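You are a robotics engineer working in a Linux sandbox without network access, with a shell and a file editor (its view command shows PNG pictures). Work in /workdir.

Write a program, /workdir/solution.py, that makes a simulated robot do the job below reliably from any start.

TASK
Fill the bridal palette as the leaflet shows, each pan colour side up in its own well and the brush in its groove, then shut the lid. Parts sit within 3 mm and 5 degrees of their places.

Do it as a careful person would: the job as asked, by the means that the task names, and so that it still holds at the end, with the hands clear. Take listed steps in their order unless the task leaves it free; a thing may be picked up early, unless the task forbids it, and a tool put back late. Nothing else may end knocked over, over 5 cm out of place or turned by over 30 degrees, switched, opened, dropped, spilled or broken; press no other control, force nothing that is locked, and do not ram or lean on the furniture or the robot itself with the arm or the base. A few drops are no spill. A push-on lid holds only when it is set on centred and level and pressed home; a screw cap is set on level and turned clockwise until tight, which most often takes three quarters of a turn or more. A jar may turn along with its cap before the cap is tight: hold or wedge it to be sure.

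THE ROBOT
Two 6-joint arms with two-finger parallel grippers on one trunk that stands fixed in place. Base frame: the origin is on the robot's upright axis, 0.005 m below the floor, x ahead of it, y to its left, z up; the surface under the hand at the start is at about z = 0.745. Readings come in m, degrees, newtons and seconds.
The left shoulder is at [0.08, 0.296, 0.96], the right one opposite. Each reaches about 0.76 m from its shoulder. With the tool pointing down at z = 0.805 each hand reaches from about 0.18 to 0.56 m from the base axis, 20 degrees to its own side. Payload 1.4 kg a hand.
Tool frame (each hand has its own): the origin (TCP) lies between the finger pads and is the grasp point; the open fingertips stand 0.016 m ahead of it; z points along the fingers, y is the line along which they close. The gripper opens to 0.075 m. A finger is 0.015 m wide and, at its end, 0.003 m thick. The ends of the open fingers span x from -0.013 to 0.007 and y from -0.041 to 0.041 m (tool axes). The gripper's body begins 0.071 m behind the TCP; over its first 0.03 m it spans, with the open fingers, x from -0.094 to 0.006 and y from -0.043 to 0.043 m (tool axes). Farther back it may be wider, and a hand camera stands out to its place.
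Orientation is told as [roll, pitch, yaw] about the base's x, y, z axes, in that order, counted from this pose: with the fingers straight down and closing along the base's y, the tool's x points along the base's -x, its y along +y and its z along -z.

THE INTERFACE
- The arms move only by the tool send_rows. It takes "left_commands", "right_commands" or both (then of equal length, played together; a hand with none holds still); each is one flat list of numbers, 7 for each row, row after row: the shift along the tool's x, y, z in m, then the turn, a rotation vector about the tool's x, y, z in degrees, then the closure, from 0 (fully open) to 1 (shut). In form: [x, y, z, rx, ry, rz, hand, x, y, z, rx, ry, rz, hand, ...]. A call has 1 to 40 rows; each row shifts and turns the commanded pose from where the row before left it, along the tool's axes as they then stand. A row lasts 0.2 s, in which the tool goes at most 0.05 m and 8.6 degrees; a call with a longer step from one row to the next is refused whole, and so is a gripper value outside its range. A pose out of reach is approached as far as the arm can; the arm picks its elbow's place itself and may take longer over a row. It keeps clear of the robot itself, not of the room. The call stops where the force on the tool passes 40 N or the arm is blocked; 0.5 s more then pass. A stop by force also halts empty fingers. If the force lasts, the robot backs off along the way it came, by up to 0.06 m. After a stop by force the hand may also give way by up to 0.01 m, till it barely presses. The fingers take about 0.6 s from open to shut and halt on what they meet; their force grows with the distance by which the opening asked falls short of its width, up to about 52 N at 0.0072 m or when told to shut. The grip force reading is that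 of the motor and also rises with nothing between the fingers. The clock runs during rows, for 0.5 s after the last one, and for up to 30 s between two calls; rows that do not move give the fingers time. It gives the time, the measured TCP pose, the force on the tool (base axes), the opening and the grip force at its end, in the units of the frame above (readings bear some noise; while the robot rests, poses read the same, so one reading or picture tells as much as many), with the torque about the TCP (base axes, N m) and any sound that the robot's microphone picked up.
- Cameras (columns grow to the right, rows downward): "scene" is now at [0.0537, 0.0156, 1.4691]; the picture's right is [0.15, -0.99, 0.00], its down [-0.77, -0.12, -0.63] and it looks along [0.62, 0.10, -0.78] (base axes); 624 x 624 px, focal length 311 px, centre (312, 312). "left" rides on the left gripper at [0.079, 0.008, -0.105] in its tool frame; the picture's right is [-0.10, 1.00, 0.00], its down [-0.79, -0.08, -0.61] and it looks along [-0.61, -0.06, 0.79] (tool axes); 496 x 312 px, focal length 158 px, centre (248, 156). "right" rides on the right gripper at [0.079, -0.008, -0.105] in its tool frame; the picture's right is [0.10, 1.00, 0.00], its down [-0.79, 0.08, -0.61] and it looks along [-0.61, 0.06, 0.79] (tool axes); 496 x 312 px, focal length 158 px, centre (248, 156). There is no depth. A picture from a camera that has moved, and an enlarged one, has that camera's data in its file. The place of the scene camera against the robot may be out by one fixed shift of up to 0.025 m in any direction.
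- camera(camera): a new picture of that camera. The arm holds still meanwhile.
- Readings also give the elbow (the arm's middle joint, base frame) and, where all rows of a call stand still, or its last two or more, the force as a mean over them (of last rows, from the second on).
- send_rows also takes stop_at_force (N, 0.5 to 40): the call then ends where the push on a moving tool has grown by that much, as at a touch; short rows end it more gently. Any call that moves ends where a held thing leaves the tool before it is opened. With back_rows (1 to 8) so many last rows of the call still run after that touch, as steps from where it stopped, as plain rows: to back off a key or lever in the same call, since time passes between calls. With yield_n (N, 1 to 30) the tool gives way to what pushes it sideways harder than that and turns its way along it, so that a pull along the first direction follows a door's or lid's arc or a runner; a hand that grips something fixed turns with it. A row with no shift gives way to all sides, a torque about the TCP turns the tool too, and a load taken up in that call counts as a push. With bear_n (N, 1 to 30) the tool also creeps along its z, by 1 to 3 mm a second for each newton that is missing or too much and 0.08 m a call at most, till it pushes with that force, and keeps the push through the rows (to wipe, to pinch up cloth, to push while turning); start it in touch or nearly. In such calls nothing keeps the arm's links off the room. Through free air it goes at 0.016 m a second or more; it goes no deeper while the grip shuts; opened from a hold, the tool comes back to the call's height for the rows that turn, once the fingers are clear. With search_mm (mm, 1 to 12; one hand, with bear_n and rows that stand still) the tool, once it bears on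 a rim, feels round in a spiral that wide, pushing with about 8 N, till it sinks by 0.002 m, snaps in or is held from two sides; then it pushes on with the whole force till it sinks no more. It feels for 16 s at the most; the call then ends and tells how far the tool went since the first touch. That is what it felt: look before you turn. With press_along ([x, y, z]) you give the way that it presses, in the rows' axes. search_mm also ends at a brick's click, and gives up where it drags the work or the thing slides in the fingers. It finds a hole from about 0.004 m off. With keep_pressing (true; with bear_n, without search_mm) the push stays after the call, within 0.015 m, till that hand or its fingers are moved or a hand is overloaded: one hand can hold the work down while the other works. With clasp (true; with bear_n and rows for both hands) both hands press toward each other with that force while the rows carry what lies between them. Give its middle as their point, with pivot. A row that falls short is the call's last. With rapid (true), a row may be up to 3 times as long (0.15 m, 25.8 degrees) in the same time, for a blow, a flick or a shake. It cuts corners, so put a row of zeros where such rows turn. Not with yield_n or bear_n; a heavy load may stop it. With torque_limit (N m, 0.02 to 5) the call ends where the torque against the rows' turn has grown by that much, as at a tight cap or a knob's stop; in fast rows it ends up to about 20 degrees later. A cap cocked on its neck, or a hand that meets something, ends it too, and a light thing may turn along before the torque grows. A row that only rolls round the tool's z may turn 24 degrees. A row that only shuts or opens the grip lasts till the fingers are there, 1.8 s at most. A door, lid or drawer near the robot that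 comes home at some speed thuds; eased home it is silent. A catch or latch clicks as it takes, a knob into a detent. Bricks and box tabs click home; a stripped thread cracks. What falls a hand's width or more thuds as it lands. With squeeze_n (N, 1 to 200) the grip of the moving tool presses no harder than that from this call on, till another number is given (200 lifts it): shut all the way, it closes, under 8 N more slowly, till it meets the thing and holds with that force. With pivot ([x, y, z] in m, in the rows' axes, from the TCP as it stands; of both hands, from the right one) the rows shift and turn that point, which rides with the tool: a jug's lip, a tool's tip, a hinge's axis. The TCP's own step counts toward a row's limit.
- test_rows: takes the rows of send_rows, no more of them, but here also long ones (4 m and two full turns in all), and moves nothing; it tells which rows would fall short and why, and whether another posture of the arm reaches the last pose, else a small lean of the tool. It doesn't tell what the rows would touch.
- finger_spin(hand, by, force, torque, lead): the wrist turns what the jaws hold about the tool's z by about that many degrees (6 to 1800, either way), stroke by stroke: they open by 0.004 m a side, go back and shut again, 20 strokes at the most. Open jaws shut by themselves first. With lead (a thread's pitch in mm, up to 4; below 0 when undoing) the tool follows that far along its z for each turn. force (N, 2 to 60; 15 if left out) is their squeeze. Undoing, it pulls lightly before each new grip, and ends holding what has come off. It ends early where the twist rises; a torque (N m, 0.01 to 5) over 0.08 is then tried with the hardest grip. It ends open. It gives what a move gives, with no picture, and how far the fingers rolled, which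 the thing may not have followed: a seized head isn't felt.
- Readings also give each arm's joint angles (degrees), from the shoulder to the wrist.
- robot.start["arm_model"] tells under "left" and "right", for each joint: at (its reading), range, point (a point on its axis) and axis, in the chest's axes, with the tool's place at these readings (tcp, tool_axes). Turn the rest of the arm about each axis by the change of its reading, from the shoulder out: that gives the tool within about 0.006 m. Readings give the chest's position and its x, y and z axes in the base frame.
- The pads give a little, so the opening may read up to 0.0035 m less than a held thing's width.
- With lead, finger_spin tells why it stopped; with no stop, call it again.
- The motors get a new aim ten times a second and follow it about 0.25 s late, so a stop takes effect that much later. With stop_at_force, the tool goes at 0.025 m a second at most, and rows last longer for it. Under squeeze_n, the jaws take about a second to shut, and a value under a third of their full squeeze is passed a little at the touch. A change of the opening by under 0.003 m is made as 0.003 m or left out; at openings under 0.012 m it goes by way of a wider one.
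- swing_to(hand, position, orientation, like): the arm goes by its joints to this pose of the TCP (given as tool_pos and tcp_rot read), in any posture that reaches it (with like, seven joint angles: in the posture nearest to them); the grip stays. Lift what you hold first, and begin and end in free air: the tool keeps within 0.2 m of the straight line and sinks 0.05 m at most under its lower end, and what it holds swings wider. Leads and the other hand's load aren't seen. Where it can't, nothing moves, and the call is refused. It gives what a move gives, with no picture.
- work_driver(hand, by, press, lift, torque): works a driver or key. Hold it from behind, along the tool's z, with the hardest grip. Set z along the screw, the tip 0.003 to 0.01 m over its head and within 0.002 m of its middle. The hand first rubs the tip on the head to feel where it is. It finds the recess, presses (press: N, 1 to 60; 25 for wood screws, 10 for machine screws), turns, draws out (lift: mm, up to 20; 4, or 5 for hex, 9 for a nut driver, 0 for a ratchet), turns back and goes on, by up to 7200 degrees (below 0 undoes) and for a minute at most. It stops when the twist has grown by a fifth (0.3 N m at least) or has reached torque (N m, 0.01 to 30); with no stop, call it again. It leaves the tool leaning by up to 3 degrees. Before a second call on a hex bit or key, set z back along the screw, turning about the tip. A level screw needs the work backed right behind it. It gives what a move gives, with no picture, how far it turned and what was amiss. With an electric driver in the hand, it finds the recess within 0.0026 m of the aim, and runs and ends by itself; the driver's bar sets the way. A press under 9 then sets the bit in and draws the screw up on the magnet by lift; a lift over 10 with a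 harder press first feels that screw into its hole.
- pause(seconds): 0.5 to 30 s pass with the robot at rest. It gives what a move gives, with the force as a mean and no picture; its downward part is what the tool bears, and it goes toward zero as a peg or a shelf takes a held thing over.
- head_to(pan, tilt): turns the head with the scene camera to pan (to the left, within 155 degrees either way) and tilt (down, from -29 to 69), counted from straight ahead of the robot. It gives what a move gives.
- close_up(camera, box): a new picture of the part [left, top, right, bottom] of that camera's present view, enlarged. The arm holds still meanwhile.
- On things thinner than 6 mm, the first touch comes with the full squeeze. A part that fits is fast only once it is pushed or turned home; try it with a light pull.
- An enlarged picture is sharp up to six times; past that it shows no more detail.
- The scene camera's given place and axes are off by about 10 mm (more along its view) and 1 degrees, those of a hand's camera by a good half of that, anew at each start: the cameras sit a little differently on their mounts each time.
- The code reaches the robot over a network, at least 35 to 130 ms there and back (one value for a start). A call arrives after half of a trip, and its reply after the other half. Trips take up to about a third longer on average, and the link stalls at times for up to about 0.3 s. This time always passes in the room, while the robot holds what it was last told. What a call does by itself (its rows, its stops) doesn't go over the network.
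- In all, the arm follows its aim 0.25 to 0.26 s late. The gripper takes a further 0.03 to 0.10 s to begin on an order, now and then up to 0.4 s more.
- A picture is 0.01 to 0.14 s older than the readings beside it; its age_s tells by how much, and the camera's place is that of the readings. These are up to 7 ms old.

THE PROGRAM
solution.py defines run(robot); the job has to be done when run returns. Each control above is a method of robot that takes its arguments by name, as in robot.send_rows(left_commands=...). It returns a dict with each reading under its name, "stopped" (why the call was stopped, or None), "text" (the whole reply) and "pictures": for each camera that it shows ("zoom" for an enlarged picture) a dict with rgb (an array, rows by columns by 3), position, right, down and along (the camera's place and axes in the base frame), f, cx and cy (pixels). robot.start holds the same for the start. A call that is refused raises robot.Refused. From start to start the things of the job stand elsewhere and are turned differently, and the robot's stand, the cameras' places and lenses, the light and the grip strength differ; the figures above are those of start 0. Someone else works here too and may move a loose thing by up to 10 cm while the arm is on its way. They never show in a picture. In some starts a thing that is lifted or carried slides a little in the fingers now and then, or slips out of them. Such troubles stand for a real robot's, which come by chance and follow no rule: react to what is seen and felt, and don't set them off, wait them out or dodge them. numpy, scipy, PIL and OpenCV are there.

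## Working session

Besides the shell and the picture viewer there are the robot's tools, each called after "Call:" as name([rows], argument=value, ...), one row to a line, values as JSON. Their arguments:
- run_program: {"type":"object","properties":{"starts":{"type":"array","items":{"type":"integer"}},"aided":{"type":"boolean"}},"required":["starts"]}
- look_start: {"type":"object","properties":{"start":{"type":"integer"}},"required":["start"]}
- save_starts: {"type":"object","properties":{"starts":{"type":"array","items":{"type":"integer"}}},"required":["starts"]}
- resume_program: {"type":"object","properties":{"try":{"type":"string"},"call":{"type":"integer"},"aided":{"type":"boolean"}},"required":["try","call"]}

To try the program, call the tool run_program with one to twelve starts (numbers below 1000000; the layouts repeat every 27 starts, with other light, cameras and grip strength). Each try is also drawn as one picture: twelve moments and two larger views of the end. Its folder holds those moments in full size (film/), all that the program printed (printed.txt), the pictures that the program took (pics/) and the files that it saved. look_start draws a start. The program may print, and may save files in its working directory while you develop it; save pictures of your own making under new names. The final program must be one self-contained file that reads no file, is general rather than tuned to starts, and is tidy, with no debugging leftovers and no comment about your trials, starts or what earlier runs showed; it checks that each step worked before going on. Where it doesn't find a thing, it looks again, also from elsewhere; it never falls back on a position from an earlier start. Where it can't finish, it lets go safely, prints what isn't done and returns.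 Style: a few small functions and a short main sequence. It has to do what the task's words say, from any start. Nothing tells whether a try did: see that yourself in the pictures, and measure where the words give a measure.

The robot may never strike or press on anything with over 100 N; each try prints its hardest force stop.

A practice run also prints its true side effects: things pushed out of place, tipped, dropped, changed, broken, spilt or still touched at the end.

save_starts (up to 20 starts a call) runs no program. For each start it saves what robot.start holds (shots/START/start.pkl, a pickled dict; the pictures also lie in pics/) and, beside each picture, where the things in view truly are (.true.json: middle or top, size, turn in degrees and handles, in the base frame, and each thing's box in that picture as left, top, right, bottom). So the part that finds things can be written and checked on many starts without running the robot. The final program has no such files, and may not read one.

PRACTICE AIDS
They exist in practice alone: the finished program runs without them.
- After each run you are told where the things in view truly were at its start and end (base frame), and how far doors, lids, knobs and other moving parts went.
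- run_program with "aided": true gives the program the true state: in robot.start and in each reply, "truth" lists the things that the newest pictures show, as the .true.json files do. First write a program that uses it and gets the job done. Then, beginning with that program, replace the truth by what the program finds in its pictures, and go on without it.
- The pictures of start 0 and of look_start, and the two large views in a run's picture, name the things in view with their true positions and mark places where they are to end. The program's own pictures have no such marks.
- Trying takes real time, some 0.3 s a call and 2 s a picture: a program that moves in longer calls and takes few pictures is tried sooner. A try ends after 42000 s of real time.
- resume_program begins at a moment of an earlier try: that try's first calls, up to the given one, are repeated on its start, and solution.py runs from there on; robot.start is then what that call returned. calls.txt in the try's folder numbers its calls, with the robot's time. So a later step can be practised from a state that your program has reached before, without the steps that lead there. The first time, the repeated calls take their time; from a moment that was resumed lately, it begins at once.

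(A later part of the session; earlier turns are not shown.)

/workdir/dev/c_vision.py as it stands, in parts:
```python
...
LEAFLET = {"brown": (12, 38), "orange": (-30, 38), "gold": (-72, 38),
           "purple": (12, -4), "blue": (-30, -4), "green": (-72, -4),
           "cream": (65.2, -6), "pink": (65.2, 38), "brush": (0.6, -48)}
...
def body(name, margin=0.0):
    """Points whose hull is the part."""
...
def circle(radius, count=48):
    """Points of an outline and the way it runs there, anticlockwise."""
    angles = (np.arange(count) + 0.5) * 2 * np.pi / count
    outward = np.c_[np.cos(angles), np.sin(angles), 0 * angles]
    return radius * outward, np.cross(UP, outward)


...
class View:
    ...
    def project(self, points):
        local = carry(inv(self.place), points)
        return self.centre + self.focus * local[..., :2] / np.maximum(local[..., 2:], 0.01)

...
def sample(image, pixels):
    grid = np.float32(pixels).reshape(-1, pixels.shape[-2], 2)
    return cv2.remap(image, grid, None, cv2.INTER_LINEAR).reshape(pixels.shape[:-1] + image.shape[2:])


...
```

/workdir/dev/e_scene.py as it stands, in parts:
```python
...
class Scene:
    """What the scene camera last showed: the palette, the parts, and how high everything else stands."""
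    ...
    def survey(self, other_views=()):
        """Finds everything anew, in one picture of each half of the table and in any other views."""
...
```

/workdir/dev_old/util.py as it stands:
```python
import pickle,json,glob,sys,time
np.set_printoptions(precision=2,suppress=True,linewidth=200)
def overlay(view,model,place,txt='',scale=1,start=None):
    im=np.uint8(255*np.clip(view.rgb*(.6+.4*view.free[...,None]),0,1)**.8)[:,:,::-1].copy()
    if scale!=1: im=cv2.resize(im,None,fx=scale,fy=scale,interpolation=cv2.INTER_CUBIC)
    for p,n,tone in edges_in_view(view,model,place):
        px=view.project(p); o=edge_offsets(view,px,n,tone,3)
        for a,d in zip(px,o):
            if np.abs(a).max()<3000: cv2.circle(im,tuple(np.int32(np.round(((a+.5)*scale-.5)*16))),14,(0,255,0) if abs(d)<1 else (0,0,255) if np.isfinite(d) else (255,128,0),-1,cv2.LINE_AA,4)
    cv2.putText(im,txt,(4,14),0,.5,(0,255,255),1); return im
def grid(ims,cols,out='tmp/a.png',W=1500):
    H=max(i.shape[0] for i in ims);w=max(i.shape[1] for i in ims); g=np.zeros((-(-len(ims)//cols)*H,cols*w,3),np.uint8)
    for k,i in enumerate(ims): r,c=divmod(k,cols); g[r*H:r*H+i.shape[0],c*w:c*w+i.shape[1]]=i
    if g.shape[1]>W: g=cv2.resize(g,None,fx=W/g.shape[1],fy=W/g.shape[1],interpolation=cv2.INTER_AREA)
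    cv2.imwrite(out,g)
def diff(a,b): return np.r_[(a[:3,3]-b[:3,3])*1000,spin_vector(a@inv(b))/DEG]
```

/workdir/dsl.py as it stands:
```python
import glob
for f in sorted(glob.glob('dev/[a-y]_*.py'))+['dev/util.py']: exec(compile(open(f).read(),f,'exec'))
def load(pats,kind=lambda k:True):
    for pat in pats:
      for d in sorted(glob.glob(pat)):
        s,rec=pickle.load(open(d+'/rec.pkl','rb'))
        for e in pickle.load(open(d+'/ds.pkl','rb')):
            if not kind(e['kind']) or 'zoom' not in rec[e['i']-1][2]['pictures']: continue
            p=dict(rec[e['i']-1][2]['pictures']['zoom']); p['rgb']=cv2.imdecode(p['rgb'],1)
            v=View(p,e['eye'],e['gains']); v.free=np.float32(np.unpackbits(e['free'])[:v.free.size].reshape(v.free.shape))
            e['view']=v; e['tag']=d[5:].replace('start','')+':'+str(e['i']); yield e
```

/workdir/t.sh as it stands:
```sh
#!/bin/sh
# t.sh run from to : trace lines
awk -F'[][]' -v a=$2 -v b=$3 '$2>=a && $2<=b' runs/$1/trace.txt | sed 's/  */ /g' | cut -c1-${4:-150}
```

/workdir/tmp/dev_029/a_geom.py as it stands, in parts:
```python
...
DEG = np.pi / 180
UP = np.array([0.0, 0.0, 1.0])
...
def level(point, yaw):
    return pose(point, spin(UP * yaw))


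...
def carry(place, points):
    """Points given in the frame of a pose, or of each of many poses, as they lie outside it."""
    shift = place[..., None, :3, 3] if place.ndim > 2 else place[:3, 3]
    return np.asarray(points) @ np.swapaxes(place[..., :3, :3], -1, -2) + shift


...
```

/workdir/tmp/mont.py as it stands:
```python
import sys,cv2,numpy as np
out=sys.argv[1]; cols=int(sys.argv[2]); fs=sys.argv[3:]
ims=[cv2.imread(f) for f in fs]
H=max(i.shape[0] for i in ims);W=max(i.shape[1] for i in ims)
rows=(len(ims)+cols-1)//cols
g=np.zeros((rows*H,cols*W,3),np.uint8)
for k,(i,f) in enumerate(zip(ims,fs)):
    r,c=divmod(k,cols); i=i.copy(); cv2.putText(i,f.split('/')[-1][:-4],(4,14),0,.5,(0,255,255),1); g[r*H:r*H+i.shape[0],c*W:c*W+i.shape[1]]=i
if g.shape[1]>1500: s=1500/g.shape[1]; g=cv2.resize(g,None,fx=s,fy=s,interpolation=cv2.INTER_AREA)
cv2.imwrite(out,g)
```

Call:
run_program(starts=[273,274,275,277,279,280,281,282,292,285], aided=true)

```text
start 273: the program ran to its end; ended at 671 s after 477 calls; force stops 0; side effects: none; picture: runs/030_start273/film.png
truly, at the start (base frame, m): bridal palette middle [0.455, -0.103, 0.749], turned -80.0 degrees; eyeshadow pan middle [0.577, -0.41, 0.755], turned 91.0 degrees; eyeshadow pan middle [0.433, 0.1, 0.755], turned 125.0 degrees; eyeshadow pan middle [0.52, -0.404, 0.755], turned 39.0 degrees; eyeshadow pan middle [0.489, 0.177, 0.755], turned 179.0 degrees; eyeshadow pan middle [0.563, 0.154, 0.755], turned 136.0 degrees; eyeshadow pan middle [0.495, 0.102, 0.755], turned -76.0 degrees; blusher pan middle [0.562, 0.069, 0.755], turned -14.0 degrees; highlighter pan middle [0.547, -0.347, 0.755], turned 2.0 degrees; eyeshadow brush middle [0.391, -0.326, 0.754], turned -48.0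 degrees; brush board middle [0.524, -0.34, 0.752], turned -86.0 degrees
truly, at the end (base frame, m): bridal palette middle [0.372, -0.085, 0.749], turned -89.0 degrees; eyeshadow pan middle [0.408, -0.012, 0.757], turned 151.0 degrees; eyeshadow pan middle [0.41, -0.055, 0.757], turned 104.0 degrees; eyeshadow pan middle [0.366, -0.013, 0.757], turned 151.0 degrees; eyeshadow pan middle [0.369, -0.097, 0.757], turned -113.0 degrees; blusher pan middle [0.411, -0.149, 0.757], turned -179.0 degrees; highlighter pan middle [0.368, -0.151, 0.757], turned 1.0 degrees; brush board middle [0.524, -0.34, 0.752], turned -86.0 degrees; palette lid middle [0.371, -0.085, 0.768], turned to -0.0 degrees (shut 0.0, open 135.0)
truly, parts that move: palette lid turns from 0 (shut) to 135 (open) degrees: 135 at the start, -0 to 135 on the way, -0 at the end
The palette is filled and its lid is shut.

start 274: the program ran to its end; ended at 564 s after 399 calls; force stops 0; side effects: none; picture: runs/030_start274/film.png
truly, at the start (base frame, m): bridal palette middle [0.464, -0.093, 0.756], turned -96.0 degrees; eyeshadow pan middle [0.496, -0.33, 0.762], turned -92.0 degrees; eyeshadow pan middle [0.498, 0.188, 0.762], turned 10.0 degrees; eyeshadow pan middle [0.509, -0.239, 0.762], turned 89.0 degrees; eyeshadow pan middle [0.492, 0.08, 0.762], turned -62.0 degrees; eyeshadow pan middle [0.433, 0.173, 0.762], turned 96.0 degrees; eyeshadow pan middle [0.42, 0.12, 0.762], turned 10.0 degrees; blusher pan middle [0.585, 0.099, 0.762], turned 84.0 degrees; highlighter pan middle [0.445, -0.379, 0.762], turned -10.0 degrees; eyeshadow brush middle [0.417, -0.253, 0.762], turned 146.0 degrees; pan board middle [0.5, 0.15, 0.752], turned -85.0 degrees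; palette lid middle [0.588, -0.107, 0.806], turned to 135.0 degrees (shut 0.0, open 135.0); brush board middle [0.488, -0.323, 0.758], turned -89.0 degrees
truly, at the end (base frame, m): bridal palette middle [0.366, -0.073, 0.756], turned -91.0 degrees; eyeshadow pan middle [0.406, -0.002, 0.764], turned -41.0 degrees; eyeshadow pan middle [0.405, -0.044, 0.764], turned -27.0 degrees; eyeshadow pan middle [0.404, -0.086, 0.764], turned 146.0 degrees; eyeshadow pan middle [0.364, -0.001, 0.764], turned -63.0 degrees; eyeshadow pan middle [0.363, -0.043, 0.764], turned 64.0 degrees; eyeshadow pan middle [0.362, -0.085, 0.764], turned 0.0 degrees; blusher pan middle [0.403, -0.139, 0.764], turned -1.0 degrees; highlighter pan middle [0.359, -0.138, 0.764], turned -1.0 degrees; eyeshadow brush middle [0.319, -0.073, 0.764], turned -91.0 degrees; brush board middle [0.488, -0.323, 0.758], turned -89.0 degrees; pan board middle [0.5, 0.15, 0.752], turned -85.0 degrees
truly, parts that move: palette lid turns from 0 (shut) to 135 (open) degrees: 135 at the start, -0 to 135 on the way, -0 at the end
The palette is filled and its lid is shut.

start 275: the program ran to its end; ended at 678 s after 481 calls; force stops 0; side effects: none; picture: runs/030_start275/film.png
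truly, at the start (base frame, m): bridal palette middle [0.506, 0.077, 0.749], turned -80.0 degrees; eyeshadow pan middle [0.645, -0.155, 0.755], turned 112.0 degrees; eyeshadow pan middle [0.533, 0.3, 0.755], turned -87.0 degrees; eyeshadow pan middle [0.489, -0.23, 0.755], turned 52.0 degrees; eyeshadow pan middle [0.585, 0.247, 0.755], turned 35.0 degrees; eyeshadow pan middle [0.48, 0.284, 0.755], turned 101.0 degrees; eyeshadow pan middle [0.417, 0.282, 0.755], turned 102.0 degrees; blusher pan middle [0.508, 0.356, 0.755], turned -86.0 degrees; highlighter pan middle [0.674, -0.089, 0.752], turned -57.0 degrees; eyeshadow brush middle [0.381, -0.168, 0.746], turned 90.0 degrees; pan board middle [0.511, 0.295, 0.745], turned -85.0 degrees; palette lid middle [0.628, 0.099, 0.799], turned to 135.0 degrees (shut 0.0, open 135.0); brush board middle [0.547, -0.153, 0.751], turned -81.0 degrees
truly, at the end (base frame, m): bridal palette middle [0.373, 0.065, 0.749], turned -89.0 degrees; eyeshadow pan middle [0.41, 0.137, 0.757], turned 153.0 degrees; eyeshadow pan middle [0.41, 0.096, 0.757], turned -95.0 degrees; eyeshadow pan middle [0.411, 0.053, 0.757], turned 109.0 degrees; eyeshadow pan middle [0.367, 0.136, 0.757], turned -5.0 degrees; eyeshadow pan middle [0.369, 0.094, 0.757], turned 61.0 degrees; eyeshadow pan middle [0.369, 0.053, 0.757], turned 83.0 degrees; blusher pan middle [0.412, 0.0, 0.757], turned -89.0 degrees; eyeshadow brush middle [0.325, 0.063, 0.757], turned -89.0 degrees; pan board middle [0.511, 0.295, 0.745], turned -85.0 degrees
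truly, parts that move: palette lid turns from 0 (shut) to 135 (open) degrees: 135 at the start, -0 to 135 on the way, -0 at the end
The palette is filled and its lid is shut.

start 277: the program ran to its end; ended at 570 s after 406 calls; force stops 0; side effects: none; picture: runs/030_start277/film.png
truly, at the start (base frame, m): bridal palette middle [0.468, -0.033, 0.757], turned -89.0 degrees; eyeshadow pan middle [0.486, -0.272, 0.763], turned 13.0 degrees; eyeshadow pan middle [0.397, 0.255, 0.763], turned 178.0 degrees; eyeshadow pan middle [0.473, -0.355, 0.763], turned -67.0 degrees; eyeshadow pan middle [0.499, 0.209, 0.763], turned -55.0 degrees; eyeshadow pan middle [0.566, 0.173, 0.763], turned -68.0 degrees; eyeshadow pan middle [0.43, 0.182, 0.763], turned -165.0 degrees; blusher pan middle [0.506, 0.139, 0.763], turned -150.0 degrees; highlighter pan middle [0.586, -0.313, 0.763], turned -11.0 degrees; eyeshadow brush middle [0.428, -0.179, 0.763], turned -20.0 degrees; pan board middle [0.49, 0.199, 0.753], turned -93.0 degrees; brush board middle [0.51, -0.261, 0.76], turned -89.0 degrees; palette lid middle [0.592, -0.03, 0.807], turned to 135.0 degrees (shut 0.0, open 135.0)
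truly, at the end (base frame, m): bridal palette middle [0.368, -0.013, 0.757], turned -90.0 degrees; eyeshadow pan middle [0.406, 0.06, 0.765], turned 52.0 degrees; eyeshadow pan middle [0.406, 0.017, 0.765], turned 147.0 degrees; eyeshadow pan middle [0.406, -0.025, 0.765], turned -41.0 degrees; eyeshadow pan middle [0.364, 0.06, 0.765], turned -86.0 degrees; eyeshadow pan middle [0.364, 0.017, 0.765], turned -97.0 degrees; eyeshadow pan middle [0.364, -0.024, 0.765], turned -176.0 degrees; blusher pan middle [0.405, -0.077, 0.765], turned -90.0 degrees; highlighter pan middle [0.362, -0.078, 0.765], turned 0.0 degrees; eyeshadow brush middle [0.32, -0.014, 0.765], turned -90.0 degrees; brush board middle [0.51, -0.261, 0.76], turned -89.0 degrees; pan board middle [0.49, 0.199, 0.753], turned -93.0 degrees
truly, parts that move: palette lid turns from 0 (shut) to 135 (open) degrees: 135 at the start, -0 to 135 on the way, -0 at the end
The palette is filled and its lid is shut.

start 279: the program ran to its end; ended at 638 s after 448 calls; force stops 0; side effects: none; picture: runs/030_start279/film.png
truly, at the start (base frame, m): bridal palette middle [0.464, -0.075, 0.757], turned -94.0 degrees; eyeshadow pan middle [0.553, -0.394, 0.763], turned -54.0 degrees; eyeshadow pan middle [0.413, 0.164, 0.763], turned 9.0 degrees; eyeshadow pan middle [0.558, -0.295, 0.763], turned 19.0 degrees; eyeshadow pan middle [0.478, 0.123, 0.763], turned 27.0 degrees; eyeshadow pan middle [0.404, 0.093, 0.763], turned -52.0 degrees; eyeshadow pan middle [0.503, 0.175, 0.763], turned 103.0 degrees; blusher pan middle [0.587, 0.199, 0.763], turned -73.0 degrees; highlighter pan middle [0.408, -0.399, 0.76], turned -15.0 degrees; eyeshadow brush middle [0.404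, -0.25, 0.762], turned 53.0 degrees; brush board middle [0.467, -0.299, 0.759], turned -98.0 degrees; pan board middle [0.502, 0.148, 0.753], turned -94.0 degrees
truly, at the end (base frame, m): bridal palette middle [0.375, -0.059, 0.757], turned -90.0 degrees; eyeshadow pan middle [0.413, 0.013, 0.765], turned 7.0 degrees; eyeshadow pan middle [0.413, -0.029, 0.765], turned -3.0 degrees; eyeshadow pan middle [0.413, -0.071, 0.765], turned 39.0 degrees; eyeshadow pan middle [0.371, 0.013, 0.765], turned -16.0 degrees; eyeshadow pan middle [0.371, -0.029, 0.765], turned -63.0 degrees; eyeshadow pan middle [0.372, -0.071, 0.765], turned 42.0 degrees; eyeshadow brush middle [0.327, -0.058, 0.764], turned -90.0 degrees; brush board middle [0.467, -0.299, 0.759], turned -98.0 degrees; pan board middle [0.502, 0.148, 0.753], turned -94.0 degrees
truly, parts that move: palette lid turns from 0 (shut) to 135 (open) degrees: 135 at the start, -0 to 135 on the way, -0 at the end
The palette is filled and its lid is shut.

start 280: the program ran to its end; ended at 688 s after 470 calls; force stops 0; side effects: none; picture: runs/030_start280/film.png
truly, at the start (base frame, m): bridal palette middle [0.514, -0.112, 0.742], turned -87.0 degrees; eyeshadow pan middle [0.502, -0.312, 0.748], turned 131.0 degrees; eyeshadow pan middle [0.479, 0.029, 0.748], turned -85.0 degrees; eyeshadow pan middle [0.516, -0.377, 0.748], turned -166.0 degrees; eyeshadow pan middle [0.531, 0.159, 0.748], turned 130.0 degrees; eyeshadow pan middle [0.54, 0.056, 0.748], turned 0.0 degrees; eyeshadow pan middle [0.612, 0.14, 0.748], turned 157.0 degrees; blusher pan middle [0.593, 0.032, 0.748], turned 109.0 degrees; highlighter pan middle [0.432, -0.337, 0.748], turned 31.0 degrees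; eyeshadow brush middle [0.493, -0.45, 0.739], turned -3.0 degrees; pan board middle [0.534, 0.107, 0.738], turned -90.0 degrees; brush board middle [0.516, -0.344, 0.744], turned -92.0 degrees; palette lid middle [0.638, -0.106, 0.792], turned to 135.0 degrees (shut 0.0, open 135.0)
truly, at the end (base frame, m): bridal palette middle [0.395, -0.113, 0.742], turned -91.0 degrees; eyeshadow pan middle [0.434, -0.042, 0.75], turned -179.0 degrees; eyeshadow pan middle [0.434, -0.084, 0.75], turned -84.0 degrees; eyeshadow pan middle [0.432, -0.126, 0.75], turned -137.0 degrees; eyeshadow pan middle [0.392, -0.041, 0.75], turned 111.0 degrees; eyeshadow pan middle [0.391, -0.083, 0.75], turned 9.0 degrees; eyeshadow pan middle [0.391, -0.125, 0.75], turned 119.0 degrees; blusher pan middle [0.431, -0.179, 0.75], turned -1.0 degrees; highlighter pan middle [0.387, -0.179, 0.75], turned 89.0 degrees; eyeshadow brush middle [0.347, -0.113, 0.749], turned -91.0 degrees; brush board middle [0.516, -0.344, 0.744], turned -92.0 degrees; palette lid middle [0.394, -0.113, 0.76], turned to -0.0 degrees (shut 0.0, open 135.0)
truly, parts that move: palette lid turns from 0 (shut) to 135 (open) degrees: 135 at the start, -0 to 135 on the way, -0 at the end
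The palette is filled and its lid is shut.

start 281: the program ran to its end; ended at 579 s after 408 calls; force stops 0; side effects: none; picture: runs/030_start281/film.png
truly, at the start (base frame, m): bridal palette middle [0.528, 0.018, 0.75], turned -90.0 degrees; eyeshadow pan middle [0.553, -0.251, 0.756], turned -162.0 degrees; eyeshadow pan middle [0.502, 0.305, 0.756], turned -14.0 degrees; eyeshadow pan middle [0.548, -0.155, 0.756], turned 13.0 degrees; eyeshadow pan middle [0.562, 0.275, 0.756], turned 147.0 degrees; eyeshadow pan middle [0.583, 0.192, 0.756], turned -168.0 degrees; eyeshadow pan middle [0.478, 0.219, 0.756], turned -163.0 degrees; blusher pan middle [0.626, 0.254, 0.756], turned 68.0 degrees; highlighter pan middle [0.457, -0.169, 0.754], turned 79.0 degrees; eyeshadow brush middle [0.681, -0.329, 0.748], turned -164.0 degrees; pan board middle [0.555, 0.241, 0.746], turned -85.0 degrees; palette lid middle [0.652, 0.019, 0.8], turned to 135.0 degrees (shut 0.0, open 135.0); brush board middle [0.596, -0.207, 0.753], turned -84.0 degrees
truly, at the end (base frame, m): bridal palette middle [0.382, -0.015, 0.75], turned -89.0 degrees; eyeshadow pan middle [0.419, 0.058, 0.758], turned -118.0 degrees; eyeshadow pan middle [0.42, 0.016, 0.758], turned -53.0 degrees; eyeshadow pan middle [0.421, -0.026, 0.758], turned -29.0 degrees; eyeshadow pan middle [0.378, 0.057, 0.758], turned 120.0 degrees; eyeshadow pan middle [0.378, 0.015, 0.758], turned 165.0 degrees; eyeshadow pan middle [0.379, -0.027, 0.758], turned 178.0 degrees; blusher pan middle [0.422, -0.08, 0.758], turned 91.0 degrees; highlighter pan middle [0.378, -0.08, 0.758], turned 91.0 degrees; eyeshadow brush middle [0.334, -0.017, 0.758], turned -89.0 degrees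; pan board middle [0.555, 0.241, 0.746], turned -85.0 degrees
truly, parts that move: palette lid turns from 0 (shut) to 135 (open) degrees: 135 at the start, -0 to 135 on the way, -0 at the end
The palette is filled and its lid is shut.

start 282: the program ran to its end; ended at 703 s after 497 calls; force stops 0; side effects: none; picture: runs/030_start282/film.png
truly, at the start (base frame, m): bridal palette middle [0.488, -0.147, 0.742], turned -102.0 degrees; eyeshadow pan middle [0.496, -0.341, 0.748], turned 24.0 degrees; eyeshadow pan middle [0.528, 0.055, 0.748], turned -91.0 degrees; eyeshadow pan middle [0.429, -0.327, 0.748], turned 128.0 degrees; eyeshadow pan middle [0.614, 0.028, 0.748], turned 10.0 degrees; eyeshadow pan middle [0.456, 0.148, 0.748], turned 117.0 degrees; eyeshadow pan middle [0.452, 0.071, 0.748], turned 108.0 degrees; blusher pan middle [0.54, 0.123, 0.748], turned 64.0 degrees; highlighter pan middle [0.456, -0.495, 0.746], turned -171.0 degrees; eyeshadow brush middle [0.525, -0.4, 0.748], turned -12.0 degrees; brush board middle [0.467, -0.389, 0.745], turned -103.0 degrees; palette lid middle [0.609, -0.173, 0.792], turned to 135.0 degrees (shut 0.0, open 135.0); pan board middle [0.537, 0.083, 0.738], turned -98.0 degrees
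truly, at the end (base frame, m): bridal palette middle [0.379, -0.117, 0.742], turned -91.0 degrees; eyeshadow pan middle [0.417, -0.087, 0.75], turned -122.0 degrees; eyeshadow pan middle [0.376, -0.045, 0.75], turned 2.0 degrees; eyeshadow pan middle [0.376, -0.087, 0.75], turned 97.0 degrees; eyeshadow pan middle [0.375, -0.129, 0.75], turned 88.0 degrees; blusher pan middle [0.416, -0.183, 0.75], turned 0.0 degrees; brush board middle [0.467, -0.389, 0.745], turned -103.0 degrees; palette lid middle [0.378, -0.117, 0.761], turned to -0.0 degrees (shut 0.0, open 135.0)
truly, parts that move: palette lid turns from 0 (shut) to 135 (open) degrees: 135 at the start, -0 to 135 on the way, -0 at the end
The palette is filled and its lid is shut.

start 292: the program ran to its end; ended at 835 s after 585 calls; force stops 0; side effects: none; picture: runs/030_start292/film.png
truly, at the start (base frame, m): bridal palette middle [0.531, -0.164, 0.743], turned 109.0 degrees; eyeshadow pan middle [0.545, -0.327, 0.749], turned 167.0 degrees; eyeshadow pan middle [0.455, 0.114, 0.749], turned -163.0 degrees; eyeshadow pan middle [0.549, -0.412, 0.749], turned 136.0 degrees; eyeshadow pan middle [0.528, 0.05, 0.749], turned 131.0 degrees; eyeshadow pan middle [0.596, 0.109, 0.749], turned -88.0 degrees; eyeshadow pan middle [0.439, 0.021, 0.749], turned -58.0 degrees; blusher pan middle [0.599, 0.019, 0.749], turned -93.0 degrees; highlighter pan middle [0.677, -0.471, 0.747], turned 61.0 degrees; eyeshadow brush middle [0.451, -0.392, 0.757], turned -88.0 degrees; brush board middle [0.542, -0.388, 0.746], turned -88.0 degrees; palette lid middle [0.414, -0.204, 0.793], turned to 135.0 degrees (shut 0.0, open 135.0)
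truly, at the end (base frame, m): bridal palette middle [0.401, -0.157, 0.743], turned -90.0 degrees; eyeshadow pan middle [0.439, -0.084, 0.751], turned -81.0 degrees; eyeshadow pan middle [0.439, -0.126, 0.751], turned 178.0 degrees; eyeshadow pan middle [0.439, -0.168, 0.751], turned 166.0 degrees; eyeshadow pan middle [0.396, -0.085, 0.751], turned 102.0 degrees; eyeshadow pan middle [0.397, -0.169, 0.751], turned -77.0 degrees; blusher pan middle [0.44, -0.221, 0.751], turned 90.0 degrees; highlighter pan middle [0.396, -0.222, 0.751], turned -179.0 degrees; brush board middle [0.541, -0.389, 0.746], turned -88.0 degrees; palette lid middle [0.4, -0.157, 0.761], turned to -0.0 degrees (shut 0.0, open 135.0)
truly, parts that move: palette lid turns from 0 (shut) to 135 (open) degrees: 135 at the start, -0 to 135 on the way, -0 at the end
The palette is filled and its lid is shut.

start 285: the program ran to its end; ended at 652 s after 470 calls; force stops 0; side effects: none; picture: runs/030_start285/film.png
truly, at the start (base frame, m): bridal palette middle [0.487, -0.141, 0.756], turned -100.0 degrees; eyeshadow pan middle [0.505, -0.435, 0.762], turned -149.0 degrees; eyeshadow pan middle [0.489, 0.117, 0.762], turned 148.0 degrees; eyeshadow pan middle [0.588, -0.435, 0.762], turned -40.0 degrees; eyeshadow pan middle [0.549, 0.049, 0.762], turned 6.0 degrees; eyeshadow pan middle [0.608, 0.134, 0.762], turned -93.0 degrees; eyeshadow pan middle [0.552, 0.14, 0.762], turned 167.0 degrees; blusher pan middle [0.609, 0.012, 0.762], turned 73.0 degrees; highlighter pan middle [0.583, -0.314, 0.762], turned 59.0 degrees; eyeshadow brush middle [0.42, -0.46, 0.762], turned -135.0 degrees; palette lid middle [0.61, -0.162, 0.806], turned to 135.0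 degrees (shut 0.0, open 135.0); pan board middle [0.531, 0.093, 0.752], turned -93.0 degrees; brush board middle [0.491, -0.369, 0.759], turned -97.0 degrees
truly, at the end (base frame, m): bridal palette middle [0.42, -0.142, 0.756], turned -91.0 degrees; eyeshadow pan middle [0.46, -0.07, 0.764], turned -70.0 degrees; eyeshadow pan middle [0.459, -0.112, 0.764], turned 115.0 degrees; eyeshadow pan middle [0.458, -0.155, 0.764], turned 21.0 degrees; eyeshadow pan middle [0.418, -0.07, 0.764], turned -4.0 degrees; eyeshadow pan middle [0.416, -0.112, 0.764], turned -134.0 degrees; eyeshadow pan middle [0.416, -0.153, 0.764], turned 133.0 degrees; blusher pan middle [0.457, -0.207, 0.764], turned -91.0 degrees; highlighter pan middle [0.413, -0.206, 0.764], turned 0.0 degrees; eyeshadow brush middle [0.372, -0.142, 0.764], turned -91.0 degrees; brush board middle [0.491, -0.369, 0.759], turned -97.0 degrees; palette lid middle [0.419, -0.142, 0.775], turned to -0.0 degrees (shut 0.0, open 135.0)
truly, parts that move: palette lid turns from 0 (shut) to 135 (open) degrees: 135 at the start, -0 to 135 on the way, -0 at the end
The palette is filled and its lid is shut.
```

```bash
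cd /workdir; cat > tmp/fin.py <<'E'
# final true error of every part (last truth that lists all of them)
exec(open('dsl.py').read())
N='gold orange brown green blue purple pink cream brush'.split()
for d in sys.argv[1:]:
    st,rec=pickle.load(open(d+'/rec.pkl','rb'))
    for i in range(len(rec)-1,0,-1):
        t=rec[i][2].get('truth') or []; P=[x for x in t if x['name'].endswith((' pan','w brush'))]; p=[x for x in t if x['name']=='bridal palette']
        if len(P)==9 and p: break
    X=level(np.array(p[0]['centre'])+UP*.008,p[0]['yaw']*DEG)
    E=np.array([carry(inv(X),x['centre'])*1000-(*LEAFLET[n],0) for n,x in zip(N,P)])
    print(d[9:],i-len(rec),'pans',norm(E[:8],axis=1).max().round(1),max(x['tilt'] for x in P[:8]),'brush',E[8].round(1),end=' | ')
E
python3 tmp/fin.py runs/030_*; echo; python3 sm.py runs/030_* | cut -c1-150 | grep -v -e '^ [RL]20.*click' -e 'LID -> 9' -e 'DOWN [RL][0-9]* -> ' | sed 's/\] [0-9.-]* *$//'
```

```text
start273 -1 pans 1.1 0 brush [-1.4  0.   1. ] | start274 -1 pans 0.8 0 brush [0.2 1.  0. ] | start275 -1 pans 1.2 0 brush [ 0.6 -0.   0. ] | start277 -1 pans 1.6 0 brush [0.4 0.  0. ] | start279 -1 pans 1.3 0 brush [-1.6  0.  -1. ] | start280 -1 pans 1.3 0 brush [ 0.2  0.  -1. ] | start281 -1 pans 1.3 0 brush [ 0.6 -0.   0. ] | start282 -1 pans 1.5 0 brush [-0.8 -0.   0. ] | start285 -1 pans 1.1 0 brush [0.2 0.  0. ] | start292 -1 pans 1.6 0 brush [ 0.4 -1.   0. ] | 
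== runs/030_start273
[23] DRAW to [0.37, -0.072] -90.00 R0 -> 0  [0.372, -0.072, 0.759
== runs/030_start274
[17] DRAW to [0.37, -0.052] -90.00 R8 -> 0  [0.372, -0.055, 0.786
[249] cream R19 !![253] the cream is not where it was -> 6  TRUE green [ 1.1 -0.5 0. 
== runs/030_start275
[17] DRAW to [0.37, 0.051] -90.00 L12 -> 0  [0.376, 0.056, 0.812
== runs/030_start277
[17] DRAW to [0.37, -0.011] -90.00 R12 -> 0  [0.372, -0.012, 0.769
== runs/030_start279
[21] DRAW to [0.37, -0.066] -90.00 R4 -> 0  [0.371, -0.065, 0.769
[350] brush L0 L3 -> 9  TRUE brush [-1.6 0. -1. 
== runs/030_start280
[17] DRAW to [0.37, -0.109] -90.00 R8 -> 0  [0.374, -0.112, 0.779
== runs/030_start281
[17] DRAW to [0.37, 0.01] -90.00 L16 -> 0  [0.373, 0.006, 0.782
== runs/030_start282
[19] DRAW to [0.37, -0.129] -90.00 R0 -> 0  [0.371, -0.128, 0.753
[253] cream R13 !![257] the cream is not where it was -> 6  TRUE green [ 0.1 -0.3 0. 
[262] cream R12 !![269] the cream is not where it was -> 6  TRUE green [ 0.1 -0.3 0. 
[342] pink R15 stopped in row 6 (right hand): the held thing left the  !![357] the right arm was stopped short R0 -> 7  TRUE pink [ 0.9 -42.8 0. 
== runs/030_start285
[17] DRAW to [0.44, -0.145] -90.00 R8 -> 0  [0.443, -0.147, 0.773
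[261] cream R12 !![265] the cream is not where it was -> 6  TRUE green [ 1.1 -0.2 0. 
[270] cream R12 !![278] the cream is not where it was -> 6  TRUE green [ 1.1 -0.2 0. 
== runs/030_start292
[21] DRAW to [0.37, -0.137] -90.00 R0 -> 0  [0.388, -0.137, 0.76
[263] cream R44 !![290] the fingers do not get round the cream -> 6  TRUE green [ 0.2 -0.8 0. 
[295] cream R12 !![307] the cream is not where it was -> 6  TRUE green [-0.2 -0.5 0. 
[312] cream R13 !![316] the cream is not where it was -> 6  TRUE green [-0.2 -0.5 0. 
 elsewhere -> 6  TRUE cream [-53.3 1.6 0. 
[362] cream L37 L40 !![399] the cream lies on the rim of its well -> 6  TRUE cream [12.4 -5.7 6. 
```

```bash
cd /workdir && rm -f tmp/a.png; R=runs/030_start; python3 tmp/mont.py tmp/a.png 3 ${R}274/d253_cream.jpg ${R}282/d257_cream.jpg ${R}282/d269_cream.jpg ${R}285/d265_cream.jpg ${R}285/d278_cream.jpg ${R}292/d307_cream.jpg ${R}292/d316_cream.jpg ${R}292/d290_cream.jpg ${R}292/d399_cream.jpg; for a in "274 249 253" "282 253 269" "285 261 278" "292 295 316" "292 362 399"; do ./t.sh 030_start$a 125 | grep -v -e survey -e PART -e TROUB; done
```

```text
[249] travel right [0.447, -0.361, 0.856] yaw -10 lean 19 strain 0.01
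[251] part q 0.92 corr [-1.4 5. -0.5 3. 2.3 0.4] tilt 1.0 tip [-5.15 -1.89 64.46]
[253] part q 0.14 corr None None
[253] travel right [0.351, -0.189, 0.83] yaw -1 lean 13 strain 0.06
[255] part q 1.00 corr [ 10. -3.1 -16.9 1.2 0.6 0.6] tilt 2.8 tip [-15.75 4.48 80.4 ]
[257] part q 0.00 corr None None
[262] travel right [0.394, -0.189, 0.83] yaw -1 lean 12 strain 0.05
[264] part q 0.81 corr [ 8.6 -3.1 -17.5 -0.3 10.2 -0.1] tilt 13.1 tip [-15.16 3.3 81.39]
[266] part q 0.73 corr [ 1.2 -1. -1.4 1.1 -10.3 0.7] tilt 2.7 tip [-7.18 0.25 25.74]
[269] part q 0.00 corr None None
[261] travel right [0.466, -0.208, 0.85] yaw -0 lean 12 strain 0.04
[263] part q 0.99 corr [ 8.1 -4.1 -16.1 1.1 -1. 0.9] tilt 2.5 tip [-13.7 6.52 79.59]
[265] part q 0.18 corr None None
[270] travel right [0.423, -0.209, 0.85] yaw -0 lean 12 strain 0.03
[272] part q 1.00 corr [ 52. -3.3 -15.7 1.1 0.3 0.9] tilt 3.3 tip [-56.64 4.26 78.17]
[274] part q 0.51 corr [-6.1 -0.8 -1.5 0.8 -3.6 -0.2] tilt 0.4 tip [ 0.31 0.01 25.07]
[278] part q 0.28 corr None None
[295] travel right [0.41, -0.199, 0.837] yaw -3 lean 12 strain 0.04
[297] part q 0.97 corr [ 10.9 -6.4 -15.8 1.8 -0.4 0.6] tilt 2.5 tip [-17.65 8.21 80.79]
[299] part q 0.67 corr [ -4.3 -0.9 -0.8 -2.7 -12.2 -1.4] tilt 10.0 tip [-2.13 0.3 23.72]
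[303] part q 0.91 corr [ 8.9 0. 0.8 3.1 15. 1.9] tilt 5.4 tip [-16.58 -1.46 8.42]
[307] part q 0.25 corr None None
[312] travel right [0.383, -0.199, 0.837] yaw 2 lean 13 strain 0.03
[314] part q 1.00 corr [ 10. -6.1 -16. 1.4 0.9 0.4] tilt 2.7 tip [-16.11 7.49 79.82]
[316] part q 0.00 corr None None
[362] travel left [0.32, 0.052, 0.847] yaw 61 lean 37 strain 0.53
[364] part q 1.00 corr [ -1.7 -12.8 -14.1 58.6 -30.8 -1.7] tilt 6.9 tip [ 1.11 6.8 85.95]
[366] part q 0.84 corr [ 2.3 2.8 -2. 4. -6.5 2.9] tilt 2.2 tip [-0.48 -1.13 24.39]
[368] part q 0.71 corr [-0.6 -2.4 0.4 -0.4 -0. -0.3] tilt 2.4 tip [2.26 5.33 7.07]
[372] part q 0.82 corr [-0.9 0.5 0.3 0.6 -0.2 -0.1] tilt 2.3 tip [ 2.98 1.93 -4.79]
[376] part q 0.61 corr [ 0.9 -0.4 -0.6 0.2 0.2 -0.2] tilt 2.2 tip [ 2.2 2.79 -4.67]
[376] hold 35.00 [-5.69 -0.41 -1.42] seat [-261.3 -60.3 32.5] tilt 2.2 yaw -30.7 TRUE [-53.3 1.6 0. ] 0
[376] lay_in
[376] travel left [0.393, -0.193, 0.808] yaw -87 lean 40 strain 0.51
[378] pal q 0.84 corr [ 5.3 -11.5 -21. 0.8 0.7 -0.2] seat [ 4.5 -0.4 25.4] tilt 1.2 yaw -0.4 TRUE [ 2.6 -1.4 25. ] 1
[380] part q 0.55 corr [-0.1 4.5 0.3 2.6 -0.1 1.3] tilt 3.1 tip [ 0.33 -0.91 -5.02]
[380] hold 35.00 [-2.45 -0.25 -4.48] seat [-6.7 -0.8 17. ] tilt 3.1 yaw 1.5 TRUE [-2.6 -5.2 15. ] 1
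[381] pal q 0.76 corr [-3.5 -0.7 -1.6 -0.6 -0.2 -0.4] seat [-6.2 -4.4 15.3] tilt 2.6 yaw 1.1 TRUE [-2.6 -5.2 15. ] 1
[383] pal q 0.87 corr [3.3 2.1 2.8 0.1 0. 0.1] seat [-3.9 5. 17.4] tilt 11.5 yaw -0.5 TRUE [-0.2 4.7 17. ] 10
[387] pal q 0.79 corr [-0.1 1. -2. 0.2 0.1 -0.2] seat [-3.7 0.3 7.6] tilt 11.5 yaw -0.8 TRUE [-0.3 0.7 7. ] 10
[391] pal q 0.82 corr [ 0. -0.2 -0.2 -0.1 -0. 0.1] seat [-1.4 1.7 12.3] tilt 11.5 yaw -0.5 TRUE [ 1.7 1.7 12. ] 10
[393] pal q 0.79 corr [ 0.1 0.8 2.4 -0.1 -0.1 -0.3] seat [-2.2 1.4 9.1] tilt 11.4 yaw -0.8 TRUE [0.7 1.7 9. ] 9
[397] let_go moved [-3.2 7.8 48. 0.2 0.1 0.1] 40.10 TRUE cream [0.7 1.7 9. ] 9
[398] pal q 0.78 corr [-1.3 1. -2.4 0.2 0.1 -0.3] 
[399] part q 0.72 corr [-6. 1.7 4.8 -0.7 -1. -1. ] tilt 1.2 tip [-3.57 -4.8 43.84][ WARN:0@0.020] global loadsave.cpp:275 findDecoder imread_('runs/030_start292/d290_cream.jpg'): can't open/read file: check file path/integrity
Traceback (most recent call last):
  File "/workdir/tmp/mont.py", line 4, in <module>
    H=max(i.shape[0] for i in ims);W=max(i.shape[1] for i in ims)
  File "/workdir/tmp/mont.py", line 4, in <genexpr>
    H=max(i.shape[0] for i in ims);W=max(i.shape[1] for i in ims)
          ^^^^^^^
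AttributeError: 'NoneType' object has no attribute 'shape'
```

View /workdir/tmp/a.png

```text
The path /workdir/tmp/a.png does not exist. Please provide a valid path.
```

```bash
cd /workdir && rm -f tmp/a.png; R=runs/030_start; python3 tmp/mont.py tmp/a.png 3 ${R}274/d253_cream.jpg ${R}282/d257_cream.jpg ${R}282/d269_cream.jpg ${R}285/d265_cream.jpg ${R}285/d274_cream.jpg ${R}285/d278_cream.jpg ${R}292/d299_cream.jpg ${R}292/d307_cream.jpg ${R}292/d316_cream.jpg
```

```text
(no output)
```

View /workdir/tmp/a.png

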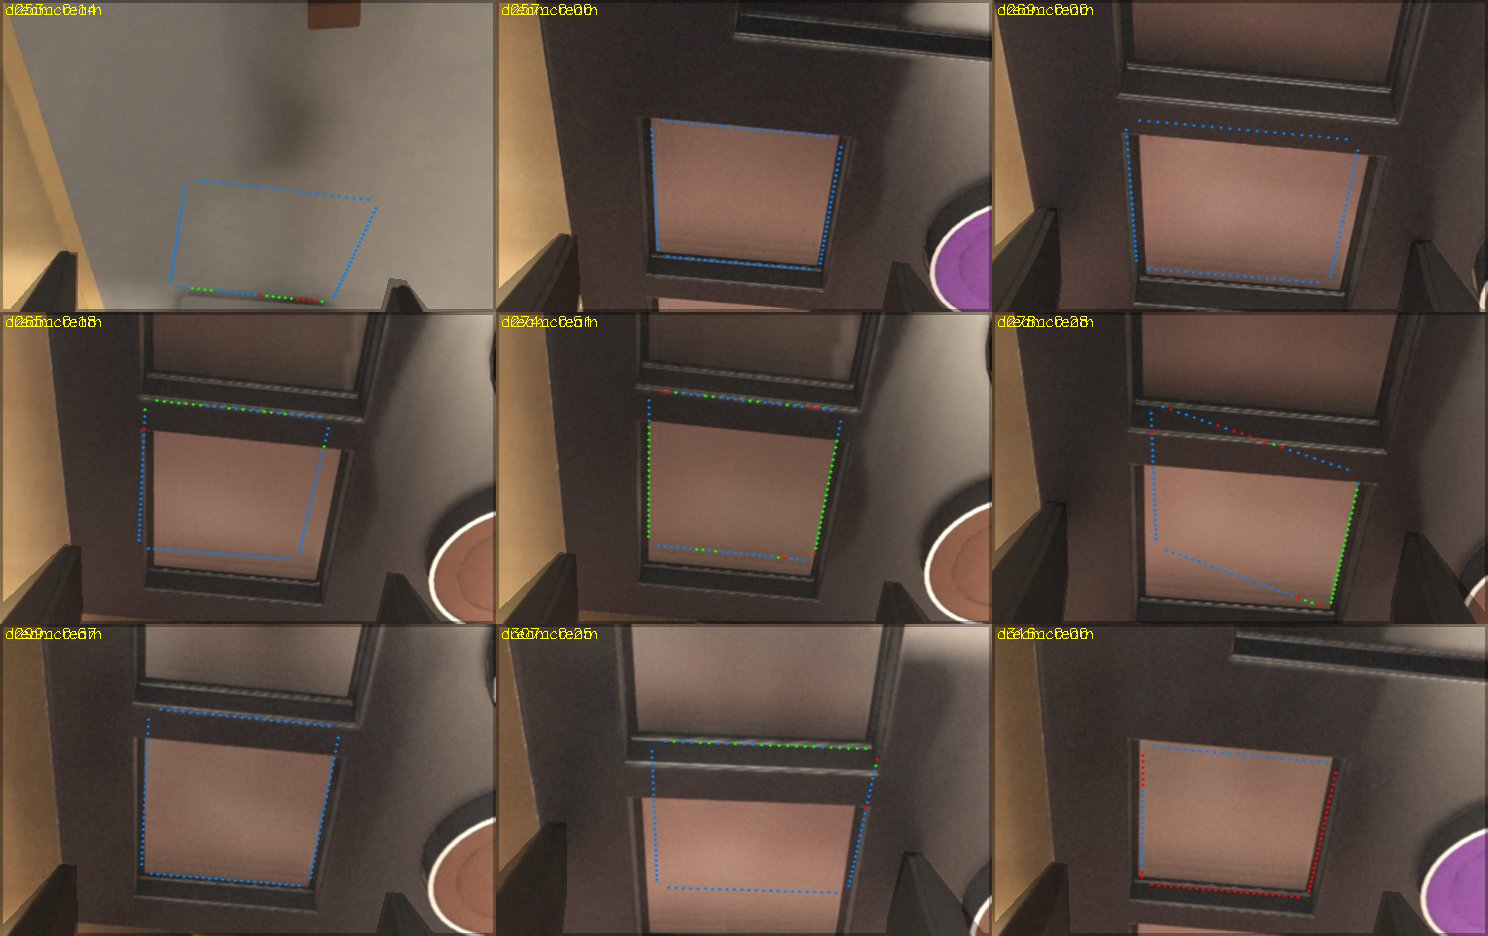

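```bash
cd /workdir && cat > tmp/sv4.py <<'E'
exec(open('dsl.py').read())
def pic(r): p=dict(r['pictures']['zoom']); p['rgb']=cv2.imdecode(p['rgb'],1); return {'pictures':{'zoom':p}}
for d in sys.argv[1:]:
    st,rec=pickle.load(open(d+'/rec.pkl','rb')); L=[x[2] for x in rec if x[1].get('camera')=='scene' and x[0]=='close_up']
    class R:
        start=st
        def close_up(**k): return pic(L.pop(0))
    s=Scene(R); sg=s.sightings; O=[]
    def g(n,views,c):
        r=list(sg(n,views,c))
        if n=='cream':
            O.clear()
            for m,_,X in r:
                v=max(views,key=lambda v:sample(v.free,v.project(carry(X,body(n)))).sum()); c=np.median(sample(v.rgb,v.project(carry(X,circle(.008,8)[0]))),0)
                O.append(f"{m:.1f} {np.int32(c/s.camera.gains*255)} {np.int32(carry(inv(s.palette),X[:3,3])[:2]*1000)}")
        return r
    s.sightings=g
    try: s.survey(); s.survey()
    except Exception: continue
    if len(O)>1: print(d[9:],s.camera.gains,*O[:2],sep=' | ')
E
python3 tmp/sv4.py runs/030_* runs/029_* runs/024_*
```

```text
start273 | [1.37 1.39 1.34] | 2.7 [182 147 107] [268 170] | 2.1 [179 158 142] [63 35]
start274 | [1.39 1.33 1.24] | 2.8 [171 147 114] [307  89] | 1.1 [141 126 112] [ 469 -191]
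start275 | [1.1  1.08 1.03] | 2.0 [231 198 153] [160 301] | 1.3 [173 153 124] [ 621 -131]
start277 | [1.07 1.07 0.97] | 2.8 [215 183 144] [303 224] | 1.1 [183 157 140] [ 522 -198]
start279 | [1.08 1.04 1.01] | 2.3 [210 181 136] [344  35] | 1.6 [212 196 176] [ 405 -240]
start280 | [1.07 1.1  1.06] | 2.8 [229 186 139] [224  41] | 1.4 [216 167 126] [-111  149]
start281 | [0.93 0.89 0.85] | 2.6 [243 224 173] [154  77] | 1.5 [212 193 155] [600 -85]
start282 | [1.22 1.17 1.08] | 2.6 [227 205 188] [63 -8] | 2.2 [208 183 164] [63 35]
start285 | [1.1  1.07 0.92] | 2.5 [249 233 219] [63 -8] | 2.6 [226 205 191] [63 35]
start292 | [1.12 1.13 1.08] | 2.3 [210 172 128] [303 301] | 1.9 [184 162 149] [63 35]
start100 | [1.16 1.16 1.13] | 2.2 [195 162 121] [349 132] | 1.2 [174 150 131] [ 420 -261]
start126 | [1.06 1.06 1.02] | 2.7 [219 186 141] [319 209] | 1.7 [200 173 150] [ 494 -250]
start149 | [0.76 0.72 0.66] | 2.7 [272 254 216] [336 105] | 1.0 [254 231 201] [ 465 -227]
start154 | [1.05 1.03 0.98] | 2.3 [217 193 145] [352 129] | 1.4 [193 168 147] [-538 -246]
start168 | [1.05 1.03 1.03] | 2.8 [231 197 143] [268 175] | 1.1 [185 161 132] [ 391 -280]
start28 | [0.81 0.82 0.75] | 2.7 [291 251 206] [149 243] | 1.4 [254 223 201] [ 594 -243]
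start20 | [1.03 1.08 1.03] | 2.6 [237 197 149] [227 159] | 1.6 [181 141 106] [ 584 -138]
start27 | [0.95 0.97 0.96] | 2.7 [252 214 159] [195 212] | 1.5 [195 167 133] [ 634 -127]
start28 | [0.81 0.82 0.75] | 2.4 [291 251 208] [126 253] | 1.5 [254 222 198] [ 577 -233]
start29 | [1.14 1.09 1.03] | 2.7 [217 192 150] [258 246] | 1.7 [184 165 148] [ 439 -224]
start35 | [1.08 1.07 1.02] | 2.2 [199 165 125] [327 111] | 1.3 [187 160 141] [ 439 -239]
start44 | [0.92 0.89 0.82] | 2.7 [234 209 161] [188 139] | 1.4 [230 215 198] [ 321 -225]
start48 | [1.06 1.09 1.05] | 2.6 [242 202 152] [150 206] | 1.1 [192 160 137] [ 498 -228]
start53 | [0.93 0.92 0.85] | 2.2 [251 220 173] [231 274] | 1.4 [219 193 176] [ 571 -240]
```

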